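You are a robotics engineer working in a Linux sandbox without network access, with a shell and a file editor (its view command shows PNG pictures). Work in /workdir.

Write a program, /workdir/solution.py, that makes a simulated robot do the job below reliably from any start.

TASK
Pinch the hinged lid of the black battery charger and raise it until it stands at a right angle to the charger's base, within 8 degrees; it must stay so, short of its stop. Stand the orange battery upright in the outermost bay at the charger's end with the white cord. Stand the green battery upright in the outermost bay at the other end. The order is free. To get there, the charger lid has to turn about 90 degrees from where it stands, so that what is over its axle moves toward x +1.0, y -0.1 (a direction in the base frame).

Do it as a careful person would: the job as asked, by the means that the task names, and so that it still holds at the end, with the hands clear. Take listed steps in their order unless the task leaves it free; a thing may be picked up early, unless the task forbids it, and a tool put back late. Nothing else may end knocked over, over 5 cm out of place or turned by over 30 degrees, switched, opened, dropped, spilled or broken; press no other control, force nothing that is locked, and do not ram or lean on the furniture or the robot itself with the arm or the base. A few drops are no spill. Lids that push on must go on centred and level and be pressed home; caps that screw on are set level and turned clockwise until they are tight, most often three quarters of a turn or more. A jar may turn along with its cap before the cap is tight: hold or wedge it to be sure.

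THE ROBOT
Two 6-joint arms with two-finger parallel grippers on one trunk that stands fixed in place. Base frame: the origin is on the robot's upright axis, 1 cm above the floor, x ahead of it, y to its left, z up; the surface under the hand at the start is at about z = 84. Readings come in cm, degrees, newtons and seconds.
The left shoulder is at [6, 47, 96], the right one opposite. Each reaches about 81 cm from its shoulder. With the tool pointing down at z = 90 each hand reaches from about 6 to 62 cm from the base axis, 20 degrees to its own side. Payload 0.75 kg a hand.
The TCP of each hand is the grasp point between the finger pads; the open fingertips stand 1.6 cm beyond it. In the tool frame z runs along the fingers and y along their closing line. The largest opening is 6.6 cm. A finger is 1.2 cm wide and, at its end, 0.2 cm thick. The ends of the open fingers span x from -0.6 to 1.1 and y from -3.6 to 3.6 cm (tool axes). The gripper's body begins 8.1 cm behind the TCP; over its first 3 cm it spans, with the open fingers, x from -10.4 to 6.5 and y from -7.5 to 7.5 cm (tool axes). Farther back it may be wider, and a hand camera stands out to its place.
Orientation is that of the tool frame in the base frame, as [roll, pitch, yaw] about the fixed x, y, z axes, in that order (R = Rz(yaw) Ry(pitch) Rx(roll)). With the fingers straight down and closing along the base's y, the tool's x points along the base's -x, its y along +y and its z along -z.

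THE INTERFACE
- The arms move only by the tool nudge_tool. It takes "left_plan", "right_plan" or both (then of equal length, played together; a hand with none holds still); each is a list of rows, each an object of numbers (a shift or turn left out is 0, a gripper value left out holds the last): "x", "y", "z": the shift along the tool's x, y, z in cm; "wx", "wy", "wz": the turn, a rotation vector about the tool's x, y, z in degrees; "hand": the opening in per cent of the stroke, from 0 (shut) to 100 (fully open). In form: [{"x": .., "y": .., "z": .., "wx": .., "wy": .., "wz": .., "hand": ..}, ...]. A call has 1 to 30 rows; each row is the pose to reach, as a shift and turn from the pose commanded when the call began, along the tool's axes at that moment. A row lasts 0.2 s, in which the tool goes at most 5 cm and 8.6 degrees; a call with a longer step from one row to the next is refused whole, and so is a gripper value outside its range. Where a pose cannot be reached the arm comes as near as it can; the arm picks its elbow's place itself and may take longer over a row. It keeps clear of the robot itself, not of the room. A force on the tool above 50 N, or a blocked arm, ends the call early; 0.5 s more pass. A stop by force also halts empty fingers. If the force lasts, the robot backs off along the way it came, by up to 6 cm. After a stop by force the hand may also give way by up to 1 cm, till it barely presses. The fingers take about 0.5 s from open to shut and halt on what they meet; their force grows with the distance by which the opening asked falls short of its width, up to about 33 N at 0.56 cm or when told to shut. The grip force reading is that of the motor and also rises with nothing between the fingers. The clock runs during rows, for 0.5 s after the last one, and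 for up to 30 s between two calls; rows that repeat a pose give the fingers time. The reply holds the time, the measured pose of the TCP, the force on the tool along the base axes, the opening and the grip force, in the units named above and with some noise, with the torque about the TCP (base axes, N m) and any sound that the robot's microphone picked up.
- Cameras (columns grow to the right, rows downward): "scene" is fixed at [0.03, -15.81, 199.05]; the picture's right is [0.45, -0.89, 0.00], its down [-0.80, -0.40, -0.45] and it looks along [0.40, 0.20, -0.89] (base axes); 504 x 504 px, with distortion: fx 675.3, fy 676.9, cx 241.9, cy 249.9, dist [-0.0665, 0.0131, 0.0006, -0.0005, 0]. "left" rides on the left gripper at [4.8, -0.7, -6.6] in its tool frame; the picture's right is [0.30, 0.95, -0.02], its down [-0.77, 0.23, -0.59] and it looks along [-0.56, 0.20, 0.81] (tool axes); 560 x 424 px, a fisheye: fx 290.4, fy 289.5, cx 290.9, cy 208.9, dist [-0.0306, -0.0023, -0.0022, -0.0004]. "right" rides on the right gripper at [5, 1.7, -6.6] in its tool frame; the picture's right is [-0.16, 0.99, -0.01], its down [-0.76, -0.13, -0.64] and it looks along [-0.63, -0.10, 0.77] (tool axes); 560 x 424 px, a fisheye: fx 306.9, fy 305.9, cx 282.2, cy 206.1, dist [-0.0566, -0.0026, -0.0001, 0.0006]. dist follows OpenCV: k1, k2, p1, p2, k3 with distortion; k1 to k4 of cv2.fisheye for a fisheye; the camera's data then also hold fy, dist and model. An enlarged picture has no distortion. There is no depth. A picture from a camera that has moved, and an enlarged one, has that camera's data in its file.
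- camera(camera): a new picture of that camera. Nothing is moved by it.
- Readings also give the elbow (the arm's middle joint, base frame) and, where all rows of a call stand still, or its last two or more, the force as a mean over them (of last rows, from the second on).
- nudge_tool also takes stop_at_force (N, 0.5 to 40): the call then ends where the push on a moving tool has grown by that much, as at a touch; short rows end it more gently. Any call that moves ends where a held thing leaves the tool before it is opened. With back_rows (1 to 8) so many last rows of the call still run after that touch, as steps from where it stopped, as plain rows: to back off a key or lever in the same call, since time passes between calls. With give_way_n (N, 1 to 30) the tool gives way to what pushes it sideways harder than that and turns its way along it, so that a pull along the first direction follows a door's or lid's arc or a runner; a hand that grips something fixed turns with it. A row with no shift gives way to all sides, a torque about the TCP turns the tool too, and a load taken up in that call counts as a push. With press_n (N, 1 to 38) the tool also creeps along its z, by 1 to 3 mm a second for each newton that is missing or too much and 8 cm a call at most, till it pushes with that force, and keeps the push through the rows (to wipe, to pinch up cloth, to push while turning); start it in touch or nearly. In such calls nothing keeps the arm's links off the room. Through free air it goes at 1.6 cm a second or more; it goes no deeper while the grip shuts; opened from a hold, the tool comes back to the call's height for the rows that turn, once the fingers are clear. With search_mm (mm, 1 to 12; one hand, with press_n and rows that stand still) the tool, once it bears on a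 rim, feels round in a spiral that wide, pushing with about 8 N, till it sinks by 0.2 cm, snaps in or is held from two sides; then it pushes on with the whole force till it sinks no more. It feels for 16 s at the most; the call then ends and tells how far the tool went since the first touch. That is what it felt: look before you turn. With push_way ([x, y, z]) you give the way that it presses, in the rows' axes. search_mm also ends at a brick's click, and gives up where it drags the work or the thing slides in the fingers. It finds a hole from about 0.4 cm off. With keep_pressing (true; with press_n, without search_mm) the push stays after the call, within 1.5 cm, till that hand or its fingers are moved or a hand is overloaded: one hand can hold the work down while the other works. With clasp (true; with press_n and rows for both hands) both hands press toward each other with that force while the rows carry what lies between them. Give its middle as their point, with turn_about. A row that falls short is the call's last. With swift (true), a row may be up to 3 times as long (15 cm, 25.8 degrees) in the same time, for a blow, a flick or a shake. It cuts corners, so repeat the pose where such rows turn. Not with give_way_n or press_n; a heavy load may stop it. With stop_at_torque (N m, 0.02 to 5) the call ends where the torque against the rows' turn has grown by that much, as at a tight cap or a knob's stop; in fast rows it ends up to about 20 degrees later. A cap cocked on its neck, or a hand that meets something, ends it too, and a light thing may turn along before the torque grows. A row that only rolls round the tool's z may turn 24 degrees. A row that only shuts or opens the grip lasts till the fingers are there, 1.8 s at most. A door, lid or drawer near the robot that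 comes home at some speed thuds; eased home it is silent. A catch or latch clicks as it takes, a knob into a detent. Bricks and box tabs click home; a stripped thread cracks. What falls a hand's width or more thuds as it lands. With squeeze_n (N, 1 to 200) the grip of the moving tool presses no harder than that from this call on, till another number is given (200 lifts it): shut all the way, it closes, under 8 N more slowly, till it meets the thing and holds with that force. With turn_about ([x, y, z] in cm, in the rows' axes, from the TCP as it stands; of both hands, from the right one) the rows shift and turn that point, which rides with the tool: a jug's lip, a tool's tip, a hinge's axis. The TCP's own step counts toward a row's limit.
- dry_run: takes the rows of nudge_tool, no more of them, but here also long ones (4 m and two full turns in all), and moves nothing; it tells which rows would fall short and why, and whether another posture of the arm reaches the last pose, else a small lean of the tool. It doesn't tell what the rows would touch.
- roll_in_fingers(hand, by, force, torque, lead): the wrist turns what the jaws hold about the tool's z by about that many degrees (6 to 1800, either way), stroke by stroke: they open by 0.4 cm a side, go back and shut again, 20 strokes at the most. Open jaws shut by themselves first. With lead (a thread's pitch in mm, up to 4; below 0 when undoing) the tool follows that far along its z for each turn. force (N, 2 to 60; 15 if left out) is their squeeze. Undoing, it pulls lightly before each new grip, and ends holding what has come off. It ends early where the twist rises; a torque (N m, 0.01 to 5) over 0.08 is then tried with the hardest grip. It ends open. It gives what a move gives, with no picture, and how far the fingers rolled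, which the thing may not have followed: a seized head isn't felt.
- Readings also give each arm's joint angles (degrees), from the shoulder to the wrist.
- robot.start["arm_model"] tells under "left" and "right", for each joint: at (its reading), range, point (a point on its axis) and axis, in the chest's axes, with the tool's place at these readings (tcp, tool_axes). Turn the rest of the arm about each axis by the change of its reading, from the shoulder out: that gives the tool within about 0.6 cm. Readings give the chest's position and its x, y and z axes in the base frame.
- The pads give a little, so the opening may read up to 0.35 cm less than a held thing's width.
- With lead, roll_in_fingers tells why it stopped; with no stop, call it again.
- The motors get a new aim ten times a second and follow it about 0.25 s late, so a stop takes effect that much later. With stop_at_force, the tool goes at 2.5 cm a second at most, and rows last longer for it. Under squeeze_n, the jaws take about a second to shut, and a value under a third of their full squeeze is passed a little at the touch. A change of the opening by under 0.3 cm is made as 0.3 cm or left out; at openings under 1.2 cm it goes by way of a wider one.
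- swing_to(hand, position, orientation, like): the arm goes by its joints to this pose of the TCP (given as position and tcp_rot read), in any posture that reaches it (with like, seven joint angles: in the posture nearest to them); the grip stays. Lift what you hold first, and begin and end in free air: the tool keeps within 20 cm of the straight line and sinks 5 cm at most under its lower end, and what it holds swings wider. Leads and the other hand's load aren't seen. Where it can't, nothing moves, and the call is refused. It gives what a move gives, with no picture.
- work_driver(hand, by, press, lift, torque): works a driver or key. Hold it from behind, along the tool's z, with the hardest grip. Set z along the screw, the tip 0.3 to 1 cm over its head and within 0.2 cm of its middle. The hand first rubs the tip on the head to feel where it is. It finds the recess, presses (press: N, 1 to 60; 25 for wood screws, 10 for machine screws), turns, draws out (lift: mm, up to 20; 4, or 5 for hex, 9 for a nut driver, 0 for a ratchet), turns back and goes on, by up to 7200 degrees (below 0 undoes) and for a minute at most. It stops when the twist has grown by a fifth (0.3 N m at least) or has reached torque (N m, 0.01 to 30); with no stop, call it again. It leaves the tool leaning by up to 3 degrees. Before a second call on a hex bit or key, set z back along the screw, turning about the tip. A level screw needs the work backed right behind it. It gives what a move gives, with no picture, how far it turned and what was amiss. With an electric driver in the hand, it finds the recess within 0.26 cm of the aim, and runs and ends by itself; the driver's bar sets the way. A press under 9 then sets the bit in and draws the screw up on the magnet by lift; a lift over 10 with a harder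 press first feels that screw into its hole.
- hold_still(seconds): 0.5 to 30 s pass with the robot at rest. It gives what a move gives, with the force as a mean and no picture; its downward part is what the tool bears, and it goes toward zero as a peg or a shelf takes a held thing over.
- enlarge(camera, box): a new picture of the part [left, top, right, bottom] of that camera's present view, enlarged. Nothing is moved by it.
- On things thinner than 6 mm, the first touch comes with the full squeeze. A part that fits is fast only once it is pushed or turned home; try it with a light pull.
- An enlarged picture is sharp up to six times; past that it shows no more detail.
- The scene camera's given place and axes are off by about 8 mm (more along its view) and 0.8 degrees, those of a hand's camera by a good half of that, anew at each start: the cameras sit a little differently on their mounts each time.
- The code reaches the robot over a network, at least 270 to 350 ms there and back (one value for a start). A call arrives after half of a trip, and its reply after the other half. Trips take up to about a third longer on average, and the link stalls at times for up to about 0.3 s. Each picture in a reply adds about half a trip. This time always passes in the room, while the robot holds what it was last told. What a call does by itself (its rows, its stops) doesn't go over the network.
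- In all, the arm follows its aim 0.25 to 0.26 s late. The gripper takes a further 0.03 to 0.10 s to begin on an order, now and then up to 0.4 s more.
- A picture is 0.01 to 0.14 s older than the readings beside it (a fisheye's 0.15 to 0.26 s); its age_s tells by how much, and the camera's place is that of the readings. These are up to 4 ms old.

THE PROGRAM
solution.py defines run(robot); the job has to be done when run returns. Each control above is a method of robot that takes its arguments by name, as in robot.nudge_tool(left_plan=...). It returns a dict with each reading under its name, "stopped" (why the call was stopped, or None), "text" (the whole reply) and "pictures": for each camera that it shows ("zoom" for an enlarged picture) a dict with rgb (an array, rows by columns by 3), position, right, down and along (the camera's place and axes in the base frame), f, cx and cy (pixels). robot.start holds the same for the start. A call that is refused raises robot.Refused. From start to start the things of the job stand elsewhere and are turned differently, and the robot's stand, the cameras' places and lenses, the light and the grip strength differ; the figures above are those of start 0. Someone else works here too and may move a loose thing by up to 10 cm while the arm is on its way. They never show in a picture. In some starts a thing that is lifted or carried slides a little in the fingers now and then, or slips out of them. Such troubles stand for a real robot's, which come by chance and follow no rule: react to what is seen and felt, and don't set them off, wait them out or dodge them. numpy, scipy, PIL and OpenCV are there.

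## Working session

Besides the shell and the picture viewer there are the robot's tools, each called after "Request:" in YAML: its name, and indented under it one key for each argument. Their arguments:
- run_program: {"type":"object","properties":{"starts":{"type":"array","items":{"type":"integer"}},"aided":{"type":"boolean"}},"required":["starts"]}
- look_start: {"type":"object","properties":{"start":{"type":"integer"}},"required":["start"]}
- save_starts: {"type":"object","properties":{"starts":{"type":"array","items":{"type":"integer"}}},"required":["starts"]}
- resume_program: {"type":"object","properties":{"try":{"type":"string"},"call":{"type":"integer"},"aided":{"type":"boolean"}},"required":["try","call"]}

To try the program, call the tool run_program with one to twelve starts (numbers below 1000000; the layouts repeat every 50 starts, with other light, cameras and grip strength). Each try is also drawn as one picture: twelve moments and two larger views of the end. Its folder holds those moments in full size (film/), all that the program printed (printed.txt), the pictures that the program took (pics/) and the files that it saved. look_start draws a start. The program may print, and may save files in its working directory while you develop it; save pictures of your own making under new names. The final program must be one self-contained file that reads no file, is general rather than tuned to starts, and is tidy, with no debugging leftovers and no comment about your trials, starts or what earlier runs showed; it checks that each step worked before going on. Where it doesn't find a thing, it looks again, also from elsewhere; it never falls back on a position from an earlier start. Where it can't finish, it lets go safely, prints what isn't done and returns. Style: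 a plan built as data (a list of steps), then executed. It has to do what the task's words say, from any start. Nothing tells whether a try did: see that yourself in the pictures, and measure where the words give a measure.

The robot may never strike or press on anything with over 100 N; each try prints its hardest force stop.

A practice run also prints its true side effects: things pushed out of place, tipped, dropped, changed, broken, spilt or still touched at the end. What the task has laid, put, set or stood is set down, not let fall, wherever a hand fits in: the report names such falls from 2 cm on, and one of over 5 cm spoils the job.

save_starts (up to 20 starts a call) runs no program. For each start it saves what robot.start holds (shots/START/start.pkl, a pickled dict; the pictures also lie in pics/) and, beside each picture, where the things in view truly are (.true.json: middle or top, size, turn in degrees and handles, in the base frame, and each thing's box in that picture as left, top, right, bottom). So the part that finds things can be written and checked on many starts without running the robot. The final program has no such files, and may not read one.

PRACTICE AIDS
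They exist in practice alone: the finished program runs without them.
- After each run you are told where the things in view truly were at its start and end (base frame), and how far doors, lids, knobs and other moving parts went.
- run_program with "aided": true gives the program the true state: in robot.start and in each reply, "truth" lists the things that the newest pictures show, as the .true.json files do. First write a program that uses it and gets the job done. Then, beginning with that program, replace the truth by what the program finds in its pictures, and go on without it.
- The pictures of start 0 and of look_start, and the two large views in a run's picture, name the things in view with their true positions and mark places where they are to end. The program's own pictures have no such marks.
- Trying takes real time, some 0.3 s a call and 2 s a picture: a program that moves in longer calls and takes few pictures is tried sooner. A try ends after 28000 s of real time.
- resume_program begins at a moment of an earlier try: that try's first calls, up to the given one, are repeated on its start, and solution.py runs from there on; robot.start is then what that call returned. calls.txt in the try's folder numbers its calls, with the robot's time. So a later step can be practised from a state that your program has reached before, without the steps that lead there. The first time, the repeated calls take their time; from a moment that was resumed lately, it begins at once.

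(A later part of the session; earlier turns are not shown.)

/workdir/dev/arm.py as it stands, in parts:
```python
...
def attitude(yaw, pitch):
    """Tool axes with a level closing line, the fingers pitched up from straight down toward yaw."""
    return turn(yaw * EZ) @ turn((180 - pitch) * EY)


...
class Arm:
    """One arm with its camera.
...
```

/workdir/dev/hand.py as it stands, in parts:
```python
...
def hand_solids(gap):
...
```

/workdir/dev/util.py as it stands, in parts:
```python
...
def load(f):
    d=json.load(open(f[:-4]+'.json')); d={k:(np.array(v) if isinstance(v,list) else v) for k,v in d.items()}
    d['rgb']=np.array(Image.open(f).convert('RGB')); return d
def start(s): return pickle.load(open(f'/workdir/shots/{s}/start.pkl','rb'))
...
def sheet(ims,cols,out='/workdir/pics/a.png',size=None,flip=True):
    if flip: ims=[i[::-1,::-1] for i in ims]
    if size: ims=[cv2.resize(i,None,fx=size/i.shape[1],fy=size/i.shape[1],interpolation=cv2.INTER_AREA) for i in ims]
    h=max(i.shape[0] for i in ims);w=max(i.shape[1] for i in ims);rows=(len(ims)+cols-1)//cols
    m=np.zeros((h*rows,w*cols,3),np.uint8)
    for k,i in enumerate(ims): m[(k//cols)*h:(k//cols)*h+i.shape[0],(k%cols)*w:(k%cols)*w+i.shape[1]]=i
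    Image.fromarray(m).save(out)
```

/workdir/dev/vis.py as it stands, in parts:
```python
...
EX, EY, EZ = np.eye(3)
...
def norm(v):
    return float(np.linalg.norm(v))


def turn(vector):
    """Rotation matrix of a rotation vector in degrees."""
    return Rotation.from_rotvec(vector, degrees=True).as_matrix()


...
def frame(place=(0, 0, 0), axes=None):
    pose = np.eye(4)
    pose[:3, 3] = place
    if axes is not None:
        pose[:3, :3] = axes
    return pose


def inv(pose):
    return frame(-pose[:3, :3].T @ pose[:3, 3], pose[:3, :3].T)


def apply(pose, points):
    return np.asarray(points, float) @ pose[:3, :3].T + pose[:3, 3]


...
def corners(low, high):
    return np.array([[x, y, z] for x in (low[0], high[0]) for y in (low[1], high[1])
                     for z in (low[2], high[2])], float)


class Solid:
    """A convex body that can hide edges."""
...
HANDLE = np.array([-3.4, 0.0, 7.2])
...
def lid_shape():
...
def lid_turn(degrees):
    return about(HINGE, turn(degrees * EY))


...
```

```bash
cd /workdir && cat dev/hand.py dev/arm.py dev/e5.py dev/util.py dev/mont.py
```

```text
def finger_shape(gap):
    """The outline of the fingers' ends as the hand's own camera sees it, in the tool frame."""
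    shape = Shape()
    edges = (((0.8, 0.0, 1.65), (-0.13, -0.03, 1.58), 4.0),
             ((-0.13, -0.03, 1.58), (-1.58, 0.36, -2.5), 1.0),
             ((0.8, 0.16, 1.65), (1.69, 1.82, -2.5), 1.0))
    for side in (1, -1):
        for *ends, weight in edges:
            start, end = (np.array(ends) + gap / 2 * EY) * [1, side, 1]
            shape.edge(start, end, 0 * EX, 0 * EX, weight=weight)
    return shape


def hand_solids(gap):
    wedge = np.array([[0.8, 0, 1.65], [-0.13, 0, 1.6], [0.8, 0.16, 1.65], [-0.13, 0.16, 1.6],
                      [2, 0.45, -3.9], [2, 2.4, -3.9], [-2.1, 0.45, -3.9], [-2.1, 2.4, -3.9]])
    root = np.vstack([wedge[4:], corners((-2.7, 0.55, -6.2), (2.9, 2.5, -4.7)),
                      corners((-2.7, 0.6, -8.1), (1.5, 2.5, -8.0))])
    fingers = [(part + gap / 2 * EY) * [1, side, 1] for part in (wedge, root) for side in (1, -1)]
    body = [corners((-3, -7.5, -13), (3, 7.5, -8.1)), corners((-10.4, -2.8, -14), (-2, 2.8, -8.1)),
            corners((-3.5, -3.5, -23), (3.5, 3.5, -12))]
    return [Solid(points) for points in fingers + body]


# ---------------------------------------------------------------- arms

class Trouble(Exception):
    """A step did not go as expected."""


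def attitude(yaw, pitch):
    """Tool axes with a level closing line, the fingers pitched up from straight down toward yaw."""
    return turn(yaw * EZ) @ turn((180 - pitch) * EY)


def raised(pose, height):
    return frame(height * EZ) @ pose


class Arm:
    """One arm with its camera.

    Poses are true ones as far as known: bias leads from the tool's pose as read to the true one.
    lag is how far each joint rests from its command after moving in its + and its - direction.
    """

    STROKE = 6.6
    LAG = np.array([[-0.25, 0.1, 0.0, -0.1, -0.1, -0.2], [0.25, 2.3, 0.75, 0.1, 0.25, 0.2]])
    LAG_RANGE = np.array([0.5, 1.5, 1.0, 1.0, 1.0, 1.0])

    def __init__(self, robot, name, readings):
        self.robot, self.name, self.readings = robot, name, readings
        model = robot.start["arm_model"][name]
        chain = np.array([model["point"][1], model["point"][3], model["point"][5], model["tcp"]])
        self.shoulder = chain[0] + robot.start["chest position"]
        self.upper, self.fore, self.hand = np.linalg.norm(np.diff(chain, axis=0), axis=1)
        self.side = np.sign(self.shoulder[1])
        self.home = frame((27, 32 * self.side, 107), attitude(-25 * self.side, 0))
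        self.lens = Picture(robot.start["pictures"][name])
        self.aim = self.read_pose
        self.mount = inv(self.aim) @ self.lens.pose
        self.bias = np.eye(4)
        self.lag = self.LAG.copy()

    @property
    def read_pose(self):
        axes = Rotation.from_euler("xyz", self.readings[self.name + "_tcp_rot"], degrees=True)
        return frame(self.readings[self.name + "_position"], axes.as_matrix())

    @property
    def pose(self):
        return self.read_pose @ self.bias

    @property
    def gap(self):
        return self.readings[self.name + "_finger_gap"]

    def joints(self, pose):
        wrist = apply(pose, -self.hand * EZ) - self.shoulder
        bend = np.arccos(np.clip((wrist @ wrist - self.upper ** 2 - self.fore ** 2)
                                 / (2 * self.upper * self.fore), -1, 1))
        lean = np.arctan2(norm(wrist[:2]), wrist[2]) - np.arctan2(
            self.fore * np.sin(bend), self.upper + self.fore * np.cos(bend))
        waist = np.arctan2(wrist[1], wrist[0])
        fore = Rotation.from_euler("ZY", [waist, lean + bend]).as_matrix()
        m = fore.T @ pose[:3, :3]
        return np.degrees([waist, lean, bend, np.arctan2(m[1, 2], m[0, 2]),
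                           np.arccos(np.clip(m[2, 2], -1, 1)), np.arctan2(m[2, 1], -m[2, 0])])

    def pose_of(self, joints):
        upper = turn(joints[0] * EZ) @ turn(joints[1] * EY)
        fore = upper @ turn(joints[2] * EY)
        tool = fore @ Rotation.from_euler("ZYZ", joints[3:], degrees=True).as_matrix()
        return frame(self.shoulder + self.upper * upper[:, 2] + self.fore * fore[:, 2]
                     + self.hand * tool[:, 2], tool)

    def bearing(self, point):
        way = point - self.shoulder
        return float(np.degrees(np.arctan2(way[1], way[0])))

    def note(self, reply, aim):
        self.readings.update(reply)
        self.aim = self.read_pose if reply["stopped"] else aim
        if reply["stopped"]:
            raise Trouble(f"the {self.name} arm was stopped: {reply['stopped']}")

    def send(self, aims, gap=None, **options):
        for first in range(0, len(aims), 30):
            batch, rows = aims[first:first + 30], []
            for aim in batch:
                step = inv(self.aim) @ aim
                rows.append(dict(zip(("x", "y", "z", "wx", "wy", "wz"),
                                     map(float, [*step[:3, 3], *turn_vector(step)]))))
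                if gap is not None:
                    rows[-1]["hand"] = min(100.0, 100 * gap / self.STROKE)
            self.note(self.robot.nudge_tool(**{self.name + "_plan": rows}, **options), batch[-1])

    def follow(self, poses, gap=None, learn=0.7):
        """Goes through the poses, leading each joint by its lag, and learns from where it ends."""
        last = self.joints(self.read_pose)
        lag, way, aims = last - self.joints(self.aim), np.zeros(6), []
        for pose in poses:
            wanted = self.joints(pose @ inv(self.bias))
            moves = np.abs(wanted - last) > [0.02, 0.08, 0.04, 0.08, 0.05, 0.2]
            way = np.where(moves, np.sign(wanted - last), way)
            last = np.where(moves, wanted, last)
            lag = np.where(way > 0, self.lag[0], np.where(way < 0, self.lag[1], lag))
            aims += between(aims[-1] if aims else self.aim, self.pose_of(last - lag), 4.8, 8.3)
        self.send(aims, gap)
        miss = self.joints(self.read_pose) - last
        self.lag += learn * miss * np.array([way > 0, way < 0])
        self.lag = np.clip(self.lag, self.LAG - self.LAG_RANGE, self.LAG + self.LAG_RANGE)

    def move(self, goal, step=3.0, gap=None, learn=0.7):
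        """A straight move that eases into its end."""
        *poses, _ = [self.pose] + between(self.pose, goal, step, 2.3 * step)
        self.follow(poses[1:] + between(poses[-1], goal, step / 3, step), gap, learn)

    def settle(self, goal, within=0.12, tries=4):
        for _ in range(tries):
            if norm((goal - self.pose)[:3, 3]) < within:
                break
            self.move(goal, 1.0)

    def grip(self, gap, squeeze=200):
        self.send([self.aim] * 3, gap, squeeze_n=squeeze)

    def swing_home(self):
        angles = Rotation.from_matrix(self.home[:3, :3]).as_euler("xyz", degrees=True)
        self.note(self.robot.swing_to(hand=self.name, position=self.home[:3, 3].tolist(),
                                      orientation=angles.tolist()), self.home)

    def look(self, point=None, radius=None):
        """The hand camera's whole view, or an enlarged one of the surroundings of a point."""
        if point is None:
            picture = Picture(self.robot.camera(camera=self.name)["pictures"][self.name])
        else:
            picture = enlarged(self.robot, self.name, self.lens,
                               apply(inv(self.pose @ self.mount), point), radius)
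        picture.pose = self.pose @ self.mount
        picture.blockers = [(solid.moved(inv(self.mount)), 0.08)
                            for solid in hand_solids(self.gap)[:4]]
        return picture


def between(start, end, step, degrees):
    """Evenly spaced poses after start, up to and including end."""
    shift, spin = (end - start)[:3, 3], turn_vector(inv(start) @ end)
    count = int(max(norm(shift) / step, norm(spin) / degrees)) + 1
    return [frame(start[:3, 3] + shift * part, start[:3, :3] @ turn(spin * part))
            for part in np.arange(1, count + 1) / count]


def enlarged(robot, camera, lens, point, radius):
    half = np.clip(np.arctan(radius / norm(point)) * lens.focal[0], 42, lens.size.min() / 2 - 1)
    middle = np.clip(lens.project(point), half, lens.size - half)
    box = [int(value) for value in (*(middle - half), *(middle + half))]
    return Picture(robot.enlarge(camera=camera, box=box)["pictures"]["zoom"])
import pickle
np.set_printoptions(precision=2, suppress=True, linewidth=160)
LOG=[]
def truth_charger(r):
    T={t['name']:t for t in r['truth']};ch=T['battery charger']
    return frame([*ch['centre'][:2],ch['foot_top_z'][0]],turn((ch['yaw']+90)*EZ))
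def tstate(r):
    T={t['name']:t for t in r['truth']}
    return T.get('charger lid',{}).get('now'),*[T.get('battery charger',{}).get(k) for k in('centre','yaw','tilt')]
def keep(tag,pic,*a):
    LOG.append((tag,dict(rgb=pic.rgb,position=pic.pose[:3,3],right=pic.pose[:3,0],down=pic.pose[:3,1],along=pic.pose[:3,2],f=pic.focal[0],fy=pic.focal[1],cx=pic.centre[0],cy=pic.centre[1],model=pic.lens,dist=pic.dist,blockers=[(s.points,m) for s,m in pic.blockers]),*a))
def sight(a,C,lid,spread=(1,1,1,3,3,3)):
    pic=a.look(apply(C,[0,0,4]),10)
    c,sup=Fit(charger_shape(lid) if lid is not None else base_shape(),[(pic,inv(pic.pose)@C)],spread,[0,0,3]).search()
    keep('ch',pic,C,lid)
    if sup<.5:print(a.name,'sight',c[:3,3],turn_vector(c),round(sup,2))
    a.bias=inv(a.read_pose)@C@inv(C@c)@a.pose
def run(robot):
    C=truth_charger(robot.start);rd=dict(robot.start)
    A=[Arm(robot,h,rd) for h in('left','right')]
    for a in A:
        a.swing_home();pic=a.look();keep('home',pic);pic.blockers=[]
        c,sup=Fit(finger_shape(a.gap),[(pic,inv(a.mount))],[.5,.5,.5,.4,.4,.4],[0,0,0]).search(30,8,.1)
        a.mount=inv(c)@a.mount
        if sup<.8:print('calib',sup)
    keep('scene',Picture(robot.camera(camera='scene')['pictures']['scene']),robot.start['truth'])
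    for b in [t for t in robot.start['truth'] if t['name']=='rechargeable battery']:
        p=np.array(b['centre']);a=A[0] if p[1]>C[1,3] else A[1]
        g=frame(p+2*EZ,attitude(a.bearing(p),32))@frame([0,0,-6]);a.move(g);keep('bat',a.look(p,5),p);a.move(a.home)
    a=A[0] if C[1,3]>0 else A[1]
    R=turn(attitude(0,42)[:,0]*20*a.side)@attitude(0,42)@turn(90*EZ*a.side)
    def at(back,ang=0): return C@frame(apply(lid_turn(ang),HANDLE),R)@frame([-.3,0,-.8-back])
    a.move(at(6),gap=4);print((a.pose-at(6))[:3,3]);sight(a,C,0)
    a.move(at(2.5),1.5,gap=2.8);print((a.pose-at(2.5))[:3,3]);sight(a,C,0,(.3,.3,.3,1,1,1))
    a.move(at(0),.8);print((a.pose-at(0))[:3,3]);a.settle(at(0))
    a.grip(0,2);print(a.gap,rd[a.name+'_gripper_force'],tstate(rd))
    for a0,a1 in[(0,15),(15,45),(45,70),(70,90)]:
        a.follow([at(0,x) for x in np.arange(a0+2.5,a1+.1,2.5)],learn=.5)
        print(a1,(a.pose-at(0,a1))[:3,3],a.gap,tstate(rd))
    a.grip(2);print(tstate(rd),a.lag.ravel())
    a.move(at(3,90),.6);a.move(at(8,90));print(tstate(rd))
    pickle.dump(LOG,open('log.pkl','wb'))
import json,pickle,numpy as np,cv2
from PIL import Image
np.set_printoptions(precision=2, suppress=True, linewidth=170)
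def load(f):
    d=json.load(open(f[:-4]+'.json')); d={k:(np.array(v) if isinstance(v,list) else v) for k,v in d.items()}
    d['rgb']=np.array(Image.open(f).convert('RGB')); return d
def start(s): return pickle.load(open(f'/workdir/shots/{s}/start.pkl','rb'))
def bright(rgb,g=.65): return (255*(rgb/255)**g).astype(np.uint8)
def dots(im,uv,col=(0,255,255),r=1):
    for u,v in uv: cv2.circle(im,(int(round(u)),int(round(v))),r,col,-1)
    return im
def sheet(ims,cols,out='/workdir/pics/a.png',size=None,flip=True):
    if flip: ims=[i[::-1,::-1] for i in ims]
    if size: ims=[cv2.resize(i,None,fx=size/i.shape[1],fy=size/i.shape[1],interpolation=cv2.INTER_AREA) for i in ims]
    h=max(i.shape[0] for i in ims);w=max(i.shape[1] for i in ims);rows=(len(ims)+cols-1)//cols
    m=np.zeros((h*rows,w*cols,3),np.uint8)
    for k,i in enumerate(ims): m[(k//cols)*h:(k//cols)*h+i.shape[0],(k%cols)*w:(k%cols)*w+i.shape[1]]=i
    Image.fromarray(m).save(out)
import sys
from PIL import Image
def mont(files,out,cols=3,flip=False,scale=1):
    ims=[Image.open(f).convert('RGB') for f in files]
    ims=[i.rotate(180) if flip and 'scene' not in f else i for i,f in zip(ims,files)]
    if scale!=1: ims=[i.resize((int(i.width*scale),int(i.height*scale)),Image.LANCZOS) for i in ims]
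    w=max(i.width for i in ims);h=max(i.height for i in ims)
    rows=(len(ims)+cols-1)//cols
    m=Image.new('RGB',(w*cols,h*rows))
    for k,i in enumerate(ims): m.paste(i,((k%cols)*w,(k//cols)*h))
    m.save(out)
if __name__=='__main__':
    mont(sys.argv[4:],sys.argv[1],int(sys.argv[2]),sys.argv[3]=='1')
```

```bash
cd /workdir && cat > dev/v1.py <<'EOF'
import sys; sys.path.insert(0,'/workdir/dev')
from util import *
ims=[]
for s in (2,9,11,17,20,21):
    L=pickle.load(open(f'/workdir/runs/007_start{s}/log.pkl','rb'))
    for e in L:
        if e[0]=='bat': ims.append(e[1]['rgb']); print(e[1]['rgb'].shape,e[1]['f'])
sheet(ims,4,size=400)
EOF
python3 dev/v1.py
```

```text
(560, 560, 3) 628.6
(560, 560, 3) 783.9
(560, 560, 3) 596.4
(560, 560, 3) 743.4
(560, 560, 3) 730.0
(560, 560, 3) 707.7
(560, 560, 3) 508.5
(560, 560, 3) 632.9
(560, 560, 3) 659.5
(560, 560, 3) 641.2
(560, 560, 3) 605.9
(560, 560, 3) 574.0
```

View /workdir/pics/a.png

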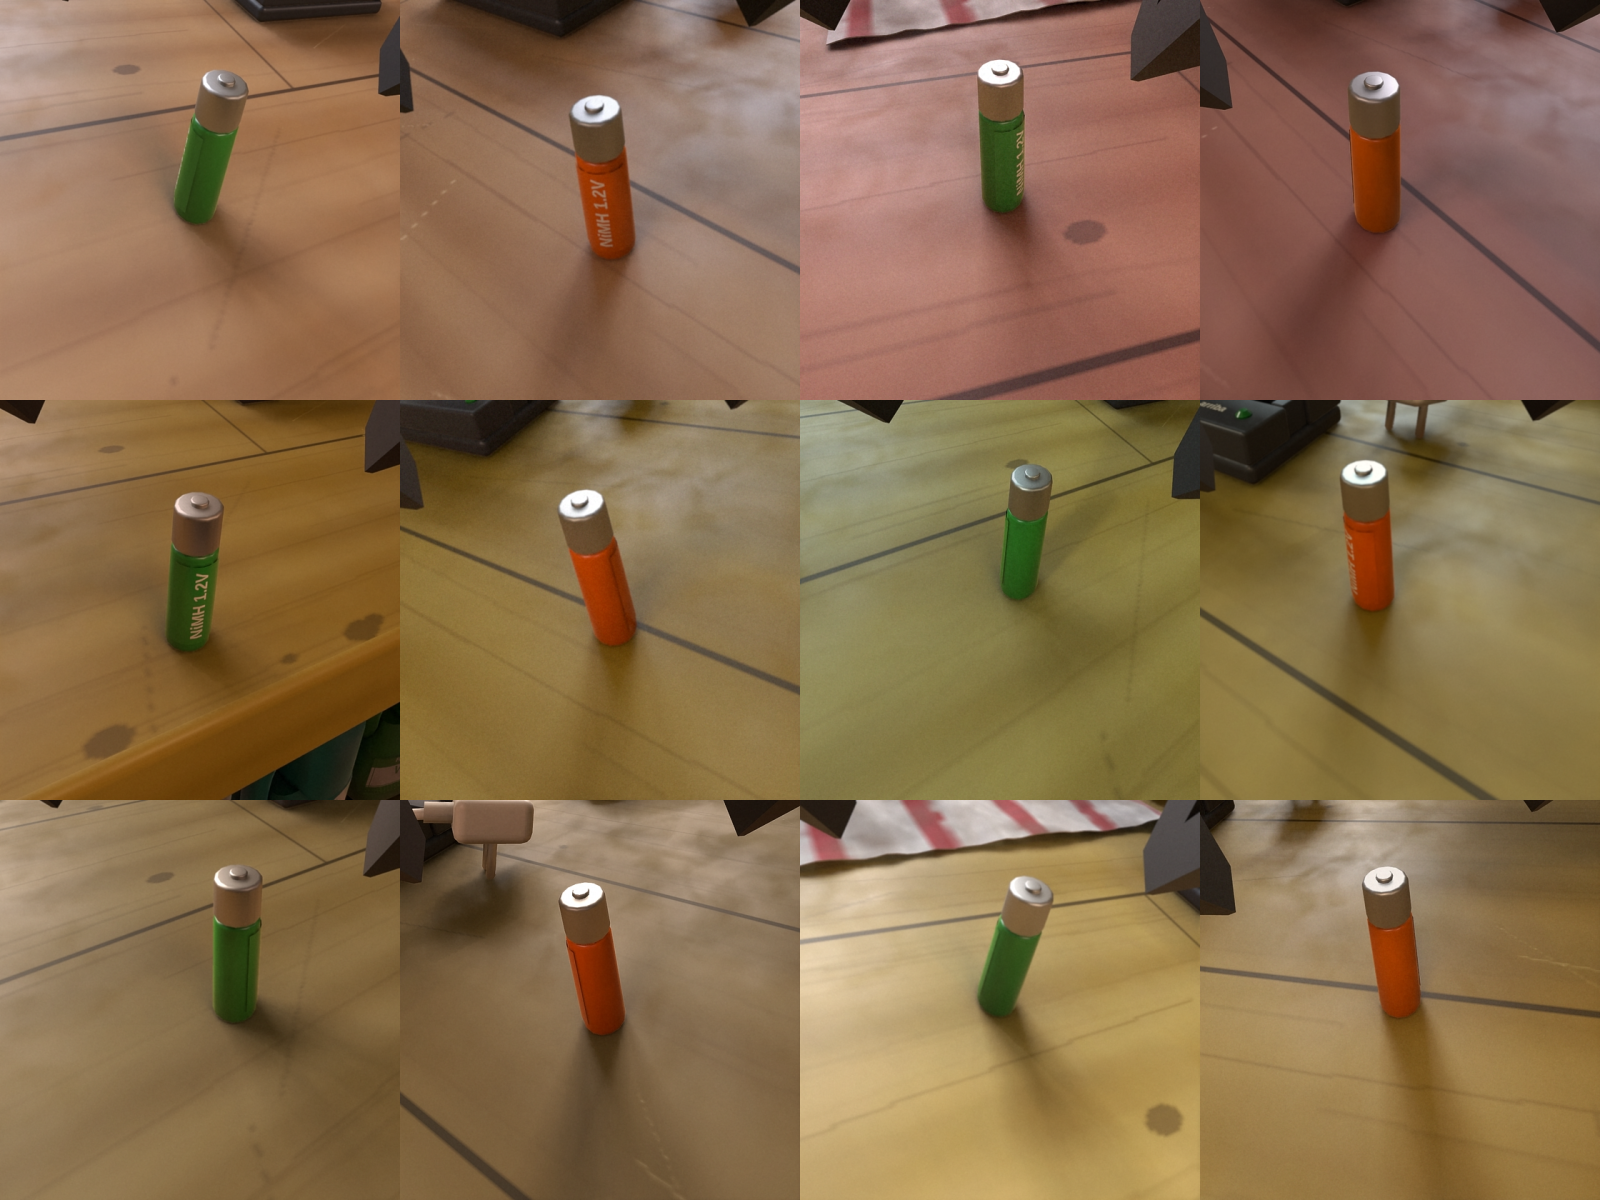

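View /workdir/runs/007_start9/film.png

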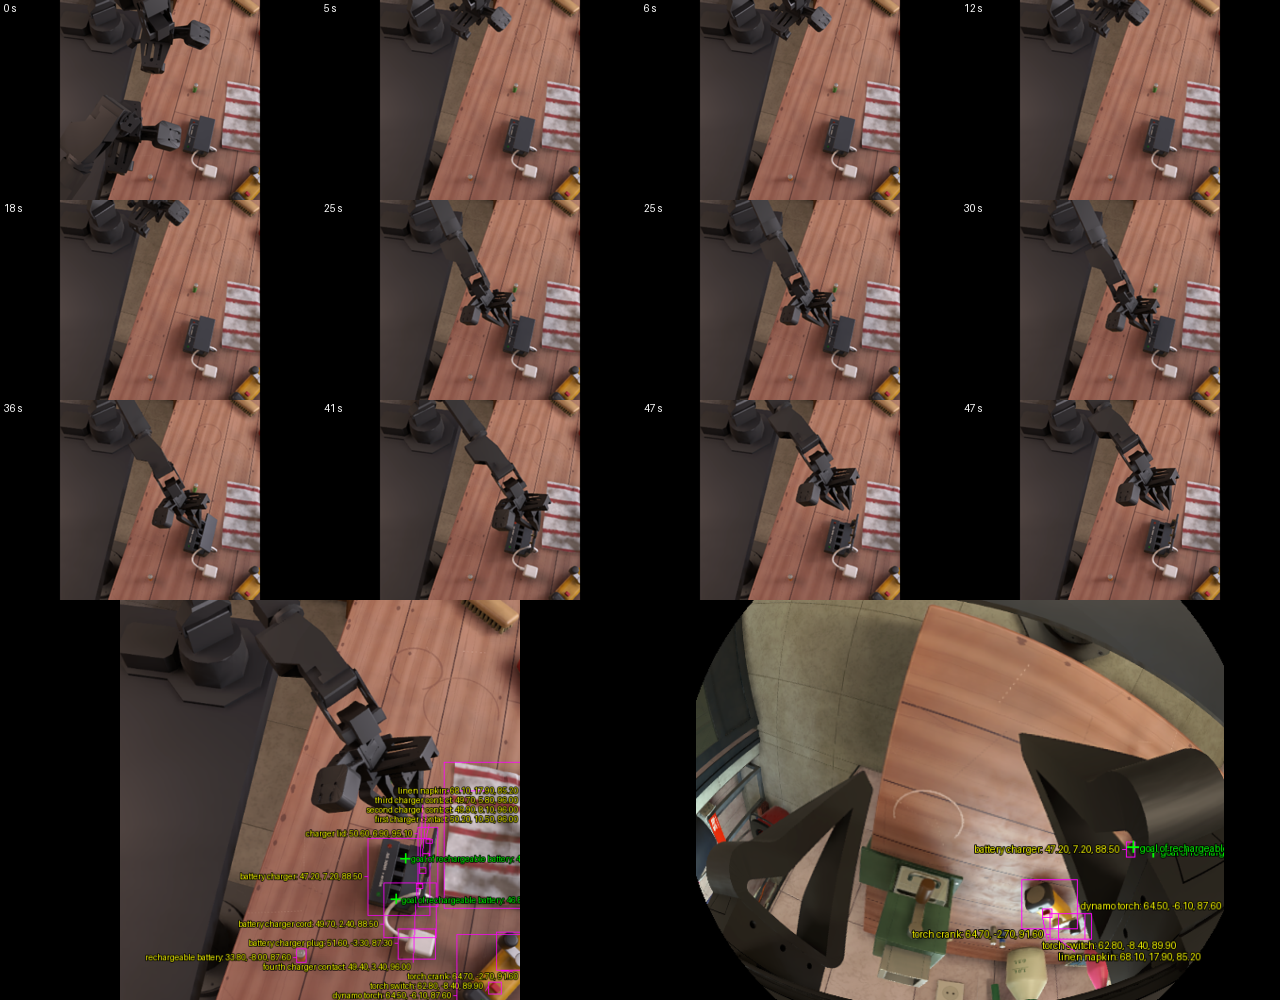

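```bash
cd /workdir && cat > dev/o1.py <<'EOF'
import sys; sys.path.insert(0,'/workdir/dev')
from util import *
exec(open('dev/vis.py').read()+open('dev/hand.py').read()+open('dev/arm.py').read())
import itertools,glob
class R: pass
r=R(); r.start=start(0)
A=[Arm(r,h,dict(r.start)) for h in('left','right')]
print(r.start['arm_model']['left']['range'])
def sd(s):
    h=ConvexHull(s.points);P=[]
    for a,b in {tuple(sorted(e)) for t in h.simplices for e in itertools.combinations(t,2)}:
        P+=list(np.linspace(s.points[a],s.points[b],int(norm(s.points[a]-s.points[b])/.8)+2))
    return np.array(P)
def dist(solids,pts): return min((pts@s.planes[:,:3].T+s.planes[:,3]).max(1).min() for s in solids)
H0=hand_solids(0);H2=hand_solids(2);cam=Solid(corners((3.5,-3,-8.1),(6.5,3,-5.5)))
D0=np.vstack([sd(s) for s in H0]);D2=np.vstack([sd(s) for s in H2]);Dc=sd(cam)
lid=np.vstack([apply(lid_turn(a),sd(lid_shape().solids[0])) for a in range(0,91,15)])
loop=np.vstack([apply(lid_turn(a),sd(Solid(corners((-3.7,-2.5,6.9),(-1.2,2.5,7.5))))) for a in range(0,91,15)])
side=1
for lean in(20,30,40):
  Rl=turn(attitude(0,42)[:,0]*lean*side)@attitude(0,42)@turn(-90*EZ*side)
  print(Rl)
  P=[frame(apply(lid_turn(a),HANDLE),Rl)@frame([-.3,0,-.5-b]) for a,b in[(0,6),(0,0),(30,0),(60,0),(90,0),(90,6)]]
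  sw=np.vstack([apply(p,D2) for p in P]); swc=np.vstack([apply(p,Dc) for p in P]); print('lean',lean,'low',sw[:,2].min(), 'minY',sw[:,1].min(),swc[:,1].min())
  for yaw,pitch in itertools.product((50,65,80),(40,50,60)):
    h=frame([-2.6,-3.3,3],attitude(yaw,pitch))@frame([-.8,0,-1.65])
    d=apply(h,D0)
    print(yaw,pitch,'hands %.1f cam %.1f lid %.1f loop %.1f low %.1f camlow %.1f'%(dist(H0,apply(inv(h),sw)),dist(H0,apply(inv(h),swc)),dist(H0,apply(inv(h),lid)),dist(H0,apply(inv(h),loop)),d[d[:,1]<-7,2].min(),apply(h,Dc)[:,2].min()))
for s in range(40):
    T=json.load(open(glob.glob(f'shots/{s}/pics/*scene.true.json')[0]))
    T=T if isinstance(T,list) else T['things']
    ch=[t for t in T if t['name']=='battery charger']
    if not ch: continue
    ch=ch[0];C=frame([*ch['centre'][:2],ch['foot_top_z'][0]],turn((ch['yaw']+90)*EZ))
    print(s,C[:3,3],[apply(inv(C),t['centre'])[:2].round(0) for t in T if t['name']=='rechargeable battery'])
EOF
python3 dev/o1.py
```

```text
[[-175.0, 175.0], [-104.0, 70.0], [0.0, 0.0], [2.0, 178.0], [-175.0, 175.0], [-105.0, 126.0], [-175.0, 175.0]]
[[-0.23 -0.74  0.63]
 [-0.94  0.   -0.34]
 [ 0.25 -0.67 -0.7 ]]
lean 20 low 5.546354702199503 minY -0.8631694752174734 -3.7739733889186193
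50 40 hands -0.3 cam -2.3 lid 0.5 loop 0.4 low 5.6 camlow 4.8
50 50 hands 0.9 cam -0.7 lid 0.9 loop 1.0 low 5.0 camlow 3.2
50 60 hands 2.0 cam -0.0 lid 1.2 loop 1.6 low 4.3 camlow 1.6
65 40 hands -0.1 cam -2.0 lid 0.1 loop 0.7 low 5.6 camlow 4.8
65 50 hands 1.5 cam -0.3 lid 0.4 loop 1.3 low 5.0 camlow 3.2
65 60 hands 2.3 cam 0.7 lid 0.7 loop 1.9 low 4.1 camlow 1.6
80 40 hands 0.3 cam -1.8 lid -0.3 loop 1.1 low 6.0 camlow 4.8
80 50 hands 2.1 cam -0.0 lid -0.1 loop 1.6 low 5.0 camlow 3.2
80 60 hands 2.6 cam 1.3 lid 0.2 loop 2.1 low 4.3 camlow 1.6
[[-0.33 -0.74  0.58]
 [-0.87  0.   -0.5 ]
 [ 0.37 -0.67 -0.64]]
lean 30 low 5.55609183183627 minY -1.0080127018922196 -2.3693575034635206
50 40 hands 0.4 cam -1.1 lid 0.5 loop 0.4 low 5.6 camlow 4.8
50 50 hands 1.6 cam 0.2 lid 0.9 loop 1.0 low 5.0 camlow 3.2
50 60 hands 1.9 cam 1.1 lid 1.2 loop 1.6 low 4.3 camlow 1.6
65 40 hands 0.5 cam -1.0 lid 0.1 loop 0.7 low 5.6 camlow 4.8
65 50 hands 2.0 cam 0.7 lid 0.4 loop 1.3 low 5.0 camlow 3.2
65 60 hands 2.2 cam 1.5 lid 0.7 loop 1.9 low 4.1 camlow 1.6
80 40 hands 0.9 cam -0.7 lid -0.3 loop 1.1 low 6.0 camlow 4.8
80 50 hands 2.4 cam 1.0 lid -0.1 loop 1.6 low 5.0 camlow 3.2
80 60 hands 2.6 cam 2.3 lid 0.2 loop 2.1 low 4.3 camlow 1.6
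[[-0.43 -0.74  0.51]
 [-0.77  0.   -0.64]
 [ 0.48 -0.67 -0.57]]
lean 40 low 5.111037332096569 minY -1.1222279726990096 -0.8927498892184285
50 40 hands 1.0 cam -0.0 lid 0.5 loop 0.4 low 5.6 camlow 4.8
50 50 hands 1.5 cam 1.3 lid 0.9 loop 1.0 low 5.0 camlow 3.2
50 60 hands 1.8 cam 2.0 lid 1.2 loop 1.6 low 4.3 camlow 1.6
65 40 hands 1.2 cam 0.1 lid 0.1 loop 0.7 low 5.6 camlow 4.8
65 50 hands 1.9 cam 1.7 lid 0.4 loop 1.3 low 5.0 camlow 3.2
65 60 hands 2.2 cam 2.4 lid 0.7 loop 1.9 low 4.1 camlow 1.6
80 40 hands 1.6 cam 0.5 lid -0.3 loop 1.1 low 6.0 camlow 4.8
80 50 hands 2.3 cam 1.8 lid -0.1 loop 1.6 low 5.0 camlow 3.2
80 60 hands 2.6 cam 3.3 lid 0.2 loop 2.1 low 4.3 camlow 1.6
0 [53.2  1.  84. ] [array([-8., 14.]), array([ -1., -16.])]
1 [47.2  4.3 84.8] [array([-11.,  12.]), array([ -6., -18.])]
2 [48.2  3.7 84.4] [array([-14.,  15.]), array([-12., -16.])]
3 [43.   7.9 84.4] [array([-14.,  20.]), array([-12.,  -1.])]
4 [45.1  2.4 84.1] [array([-12.,  19.]), array([-16., -17.])]
5 [49.1  1.4 85.6] [array([-1., 16.]), array([-19., -11.])]
6 [44.1  0.9 84.8] [array([-3., 26.]), array([-12., -13.])]
7 [45.6  7.6 85.6] [array([-16.,   5.]), array([-14., -11.])]
8 [46.7  2.  84.6] [array([-11.,  16.]), array([ -5., -22.])]
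9 [46.8  7.3 85.1] [array([-5., 17.]), array([-11., -17.])]
10 [46.2  1.8 85.4] [array([-1.,  8.]), array([-14., -24.])]
11 [46.7  4.6 85.3] [array([-19.,  17.]), array([-10., -18.])]
12 [44.3  3.1 84.3] [array([-6., 10.]), array([-17., -18.])]
13 [50.1  3.4 84.7] [array([-11.,   9.]), array([ -3., -19.])]
14 [43.7  4.4 85.7] [array([-3.,  9.]), array([ -3., -25.])]
15 [41.6  2.3 85.8] [array([-9., 24.]), array([-7., -4.])]
16 [45.2  7.5 85.9] [array([-15.,   5.]), array([ -9., -12.])]
17 [48.8 -4.2 84.5] [array([-13.,  18.]), array([ -6., -13.])]
18 [45.3  9.5 85.2] [array([-3., 16.]), array([-15.,  -4.])]
19 [45.3  5.1 84.3] [array([-18.,   8.]), array([ -2., -15.])]
20 [45.   4.2 85.8] [array([-15.,  16.]), array([ -4., -21.])]
21 [54.7 -3.2 85.8] [array([-2., 18.]), array([-10., -20.])]
22 [45.   2.3 84.5] [array([-13.,  21.]), array([-14., -11.])]
23 [50.2 -5.7 85.1] [array([-10.,  14.]), array([ -5., -12.])]
24 [45.7  5.5 85.3] [array([-1., 18.]), array([-8., -8.])]
25 [45.1  0.5 84.3] [array([-8., 24.]), array([-7., -6.])]
26 [43.1 -1.  85.3] [array([-7., 12.]), array([-16., -14.])]
27 [49.7  3.2 85.2] [array([-8., 20.]), array([-16., -19.])]
28 [46.3  4.5 85.1] [array([-15.,  17.]), array([-18., -10.])]
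29 [46.2  3.5 84. ] [array([-10.,   5.]), array([-19., -16.])]
30 [48.  11.4 85.6] [array([-11.,  20.]), array([-14., -13.])]
31 [49.8  5.9 85.2] [array([-11.,  11.]), array([ -5., -26.])]
32 [47.8  6.6 85.7] [array([-15.,  14.]), array([ -5., -26.])]
33 [48.4  3.4 84.9] [array([-10.,  11.]), array([-13.,  -5.])]
34 [48.3  4.4 84.1] [array([-11.,  24.]), array([ -2., -10.])]
35 [51.7  2.1 84.9] [array([-15.,  15.]), array([ -2., -20.])]
36 [43.6  4.6 84.7] [array([-11.,  17.]), array([ -9., -25.])]
37 [44.6  5.9 84.6] [array([-5., 11.]), array([ -3., -19.])]
38 [47.2  6.8 84.6] [array([-2.,  8.]), array([ -2., -16.])]
39 [48.5  2.2 84.5] [array([-8., 14.]), array([ -4., -23.])]
```

```bash
cd /workdir && ls runs/007_start2/film runs/007_start20/film && python3 dev/mont.py pics/a.png 3 0 $(ls runs/007_start2/film/* | tail -n 6 | head -3) $(ls runs/007_start20/film/* | tail -n 6 | head -3); python3 - <<'EOF'
import json,glob
T=json.load(open(glob.glob('/workdir/shots/20/pics/*scene.true.json')[0]))
for t in (T if isinstance(T,list) else T['things']):
    if 'cord' in t['name'] or 'plug' in t['name'] or 'recharg' in t['name'] or 'lid' in t['name']: print(t)
EOF
```

```text
runs/007_start2/film:
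00_0s.png
01_5s.png
02_11s.png
03_11s.png
04_17s.png
05_23s.png
06_29s.png
07_34s.png
08_39s.png
09_39s.png
10_45s.png
11_45s.png

runs/007_start20/film:
00_0s.png
01_5s.png
02_11s.png
03_11s.png
04_17s.png
05_23s.png
06_28s.png
07_35s.png
08_41s.png
09_41s.png
10_47s.png
11_49s.png
{'name': 'charger lid', 'centre': [45.9, 4.1, 93.0], 'handles': [[41.6, 4.3, 93.0]], 'moves': 'turns', 'axis': [0.05, 1.0, 0.0], 'pivot': [48.7, 4.0, 93.0], 'now': -0.0, 'shut_open': [0.0, 100.0], 'box': [327, 191, 379, 253]}
{'name': 'rechargeable battery', 'centre': [31.0, 21.0, 88.3], 'size': [1.4, 1.4, 5.0], 'yaw': -26.0, 'tilt': 0, 'foot_top_z': [85.8, 90.8], 'box': [237, 182, 243, 196]}
{'name': 'rechargeable battery', 'centre': [39.4, -16.8, 88.3], 'size': [1.4, 1.4, 5.0], 'yaw': -170.0, 'tilt': 0, 'foot_top_z': [85.8, 90.8], 'box': [368, 335, 380, 345]}
{'name': 'battery charger plug', 'centre': [45.3, -6.4, 88.0], 'size': [3.6, 4.0, 4.3], 'yaw': -126.0, 'tilt': 22, 'foot_top_z': [85.0, 91.0], 'box': [359, 265, 377, 275]}
{'name': 'battery charger cord', 'centre': [47.0, 0.3, 89.6], 'corners': [[51.2, 0.7, 88.0], [48.8, 4.0, 87.0], [42.1, -1.5, 90.6], [43.5, -4.6, 89.9]], 'top_z': 91.8, 'box': [347, 229, 383, 272]}
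```

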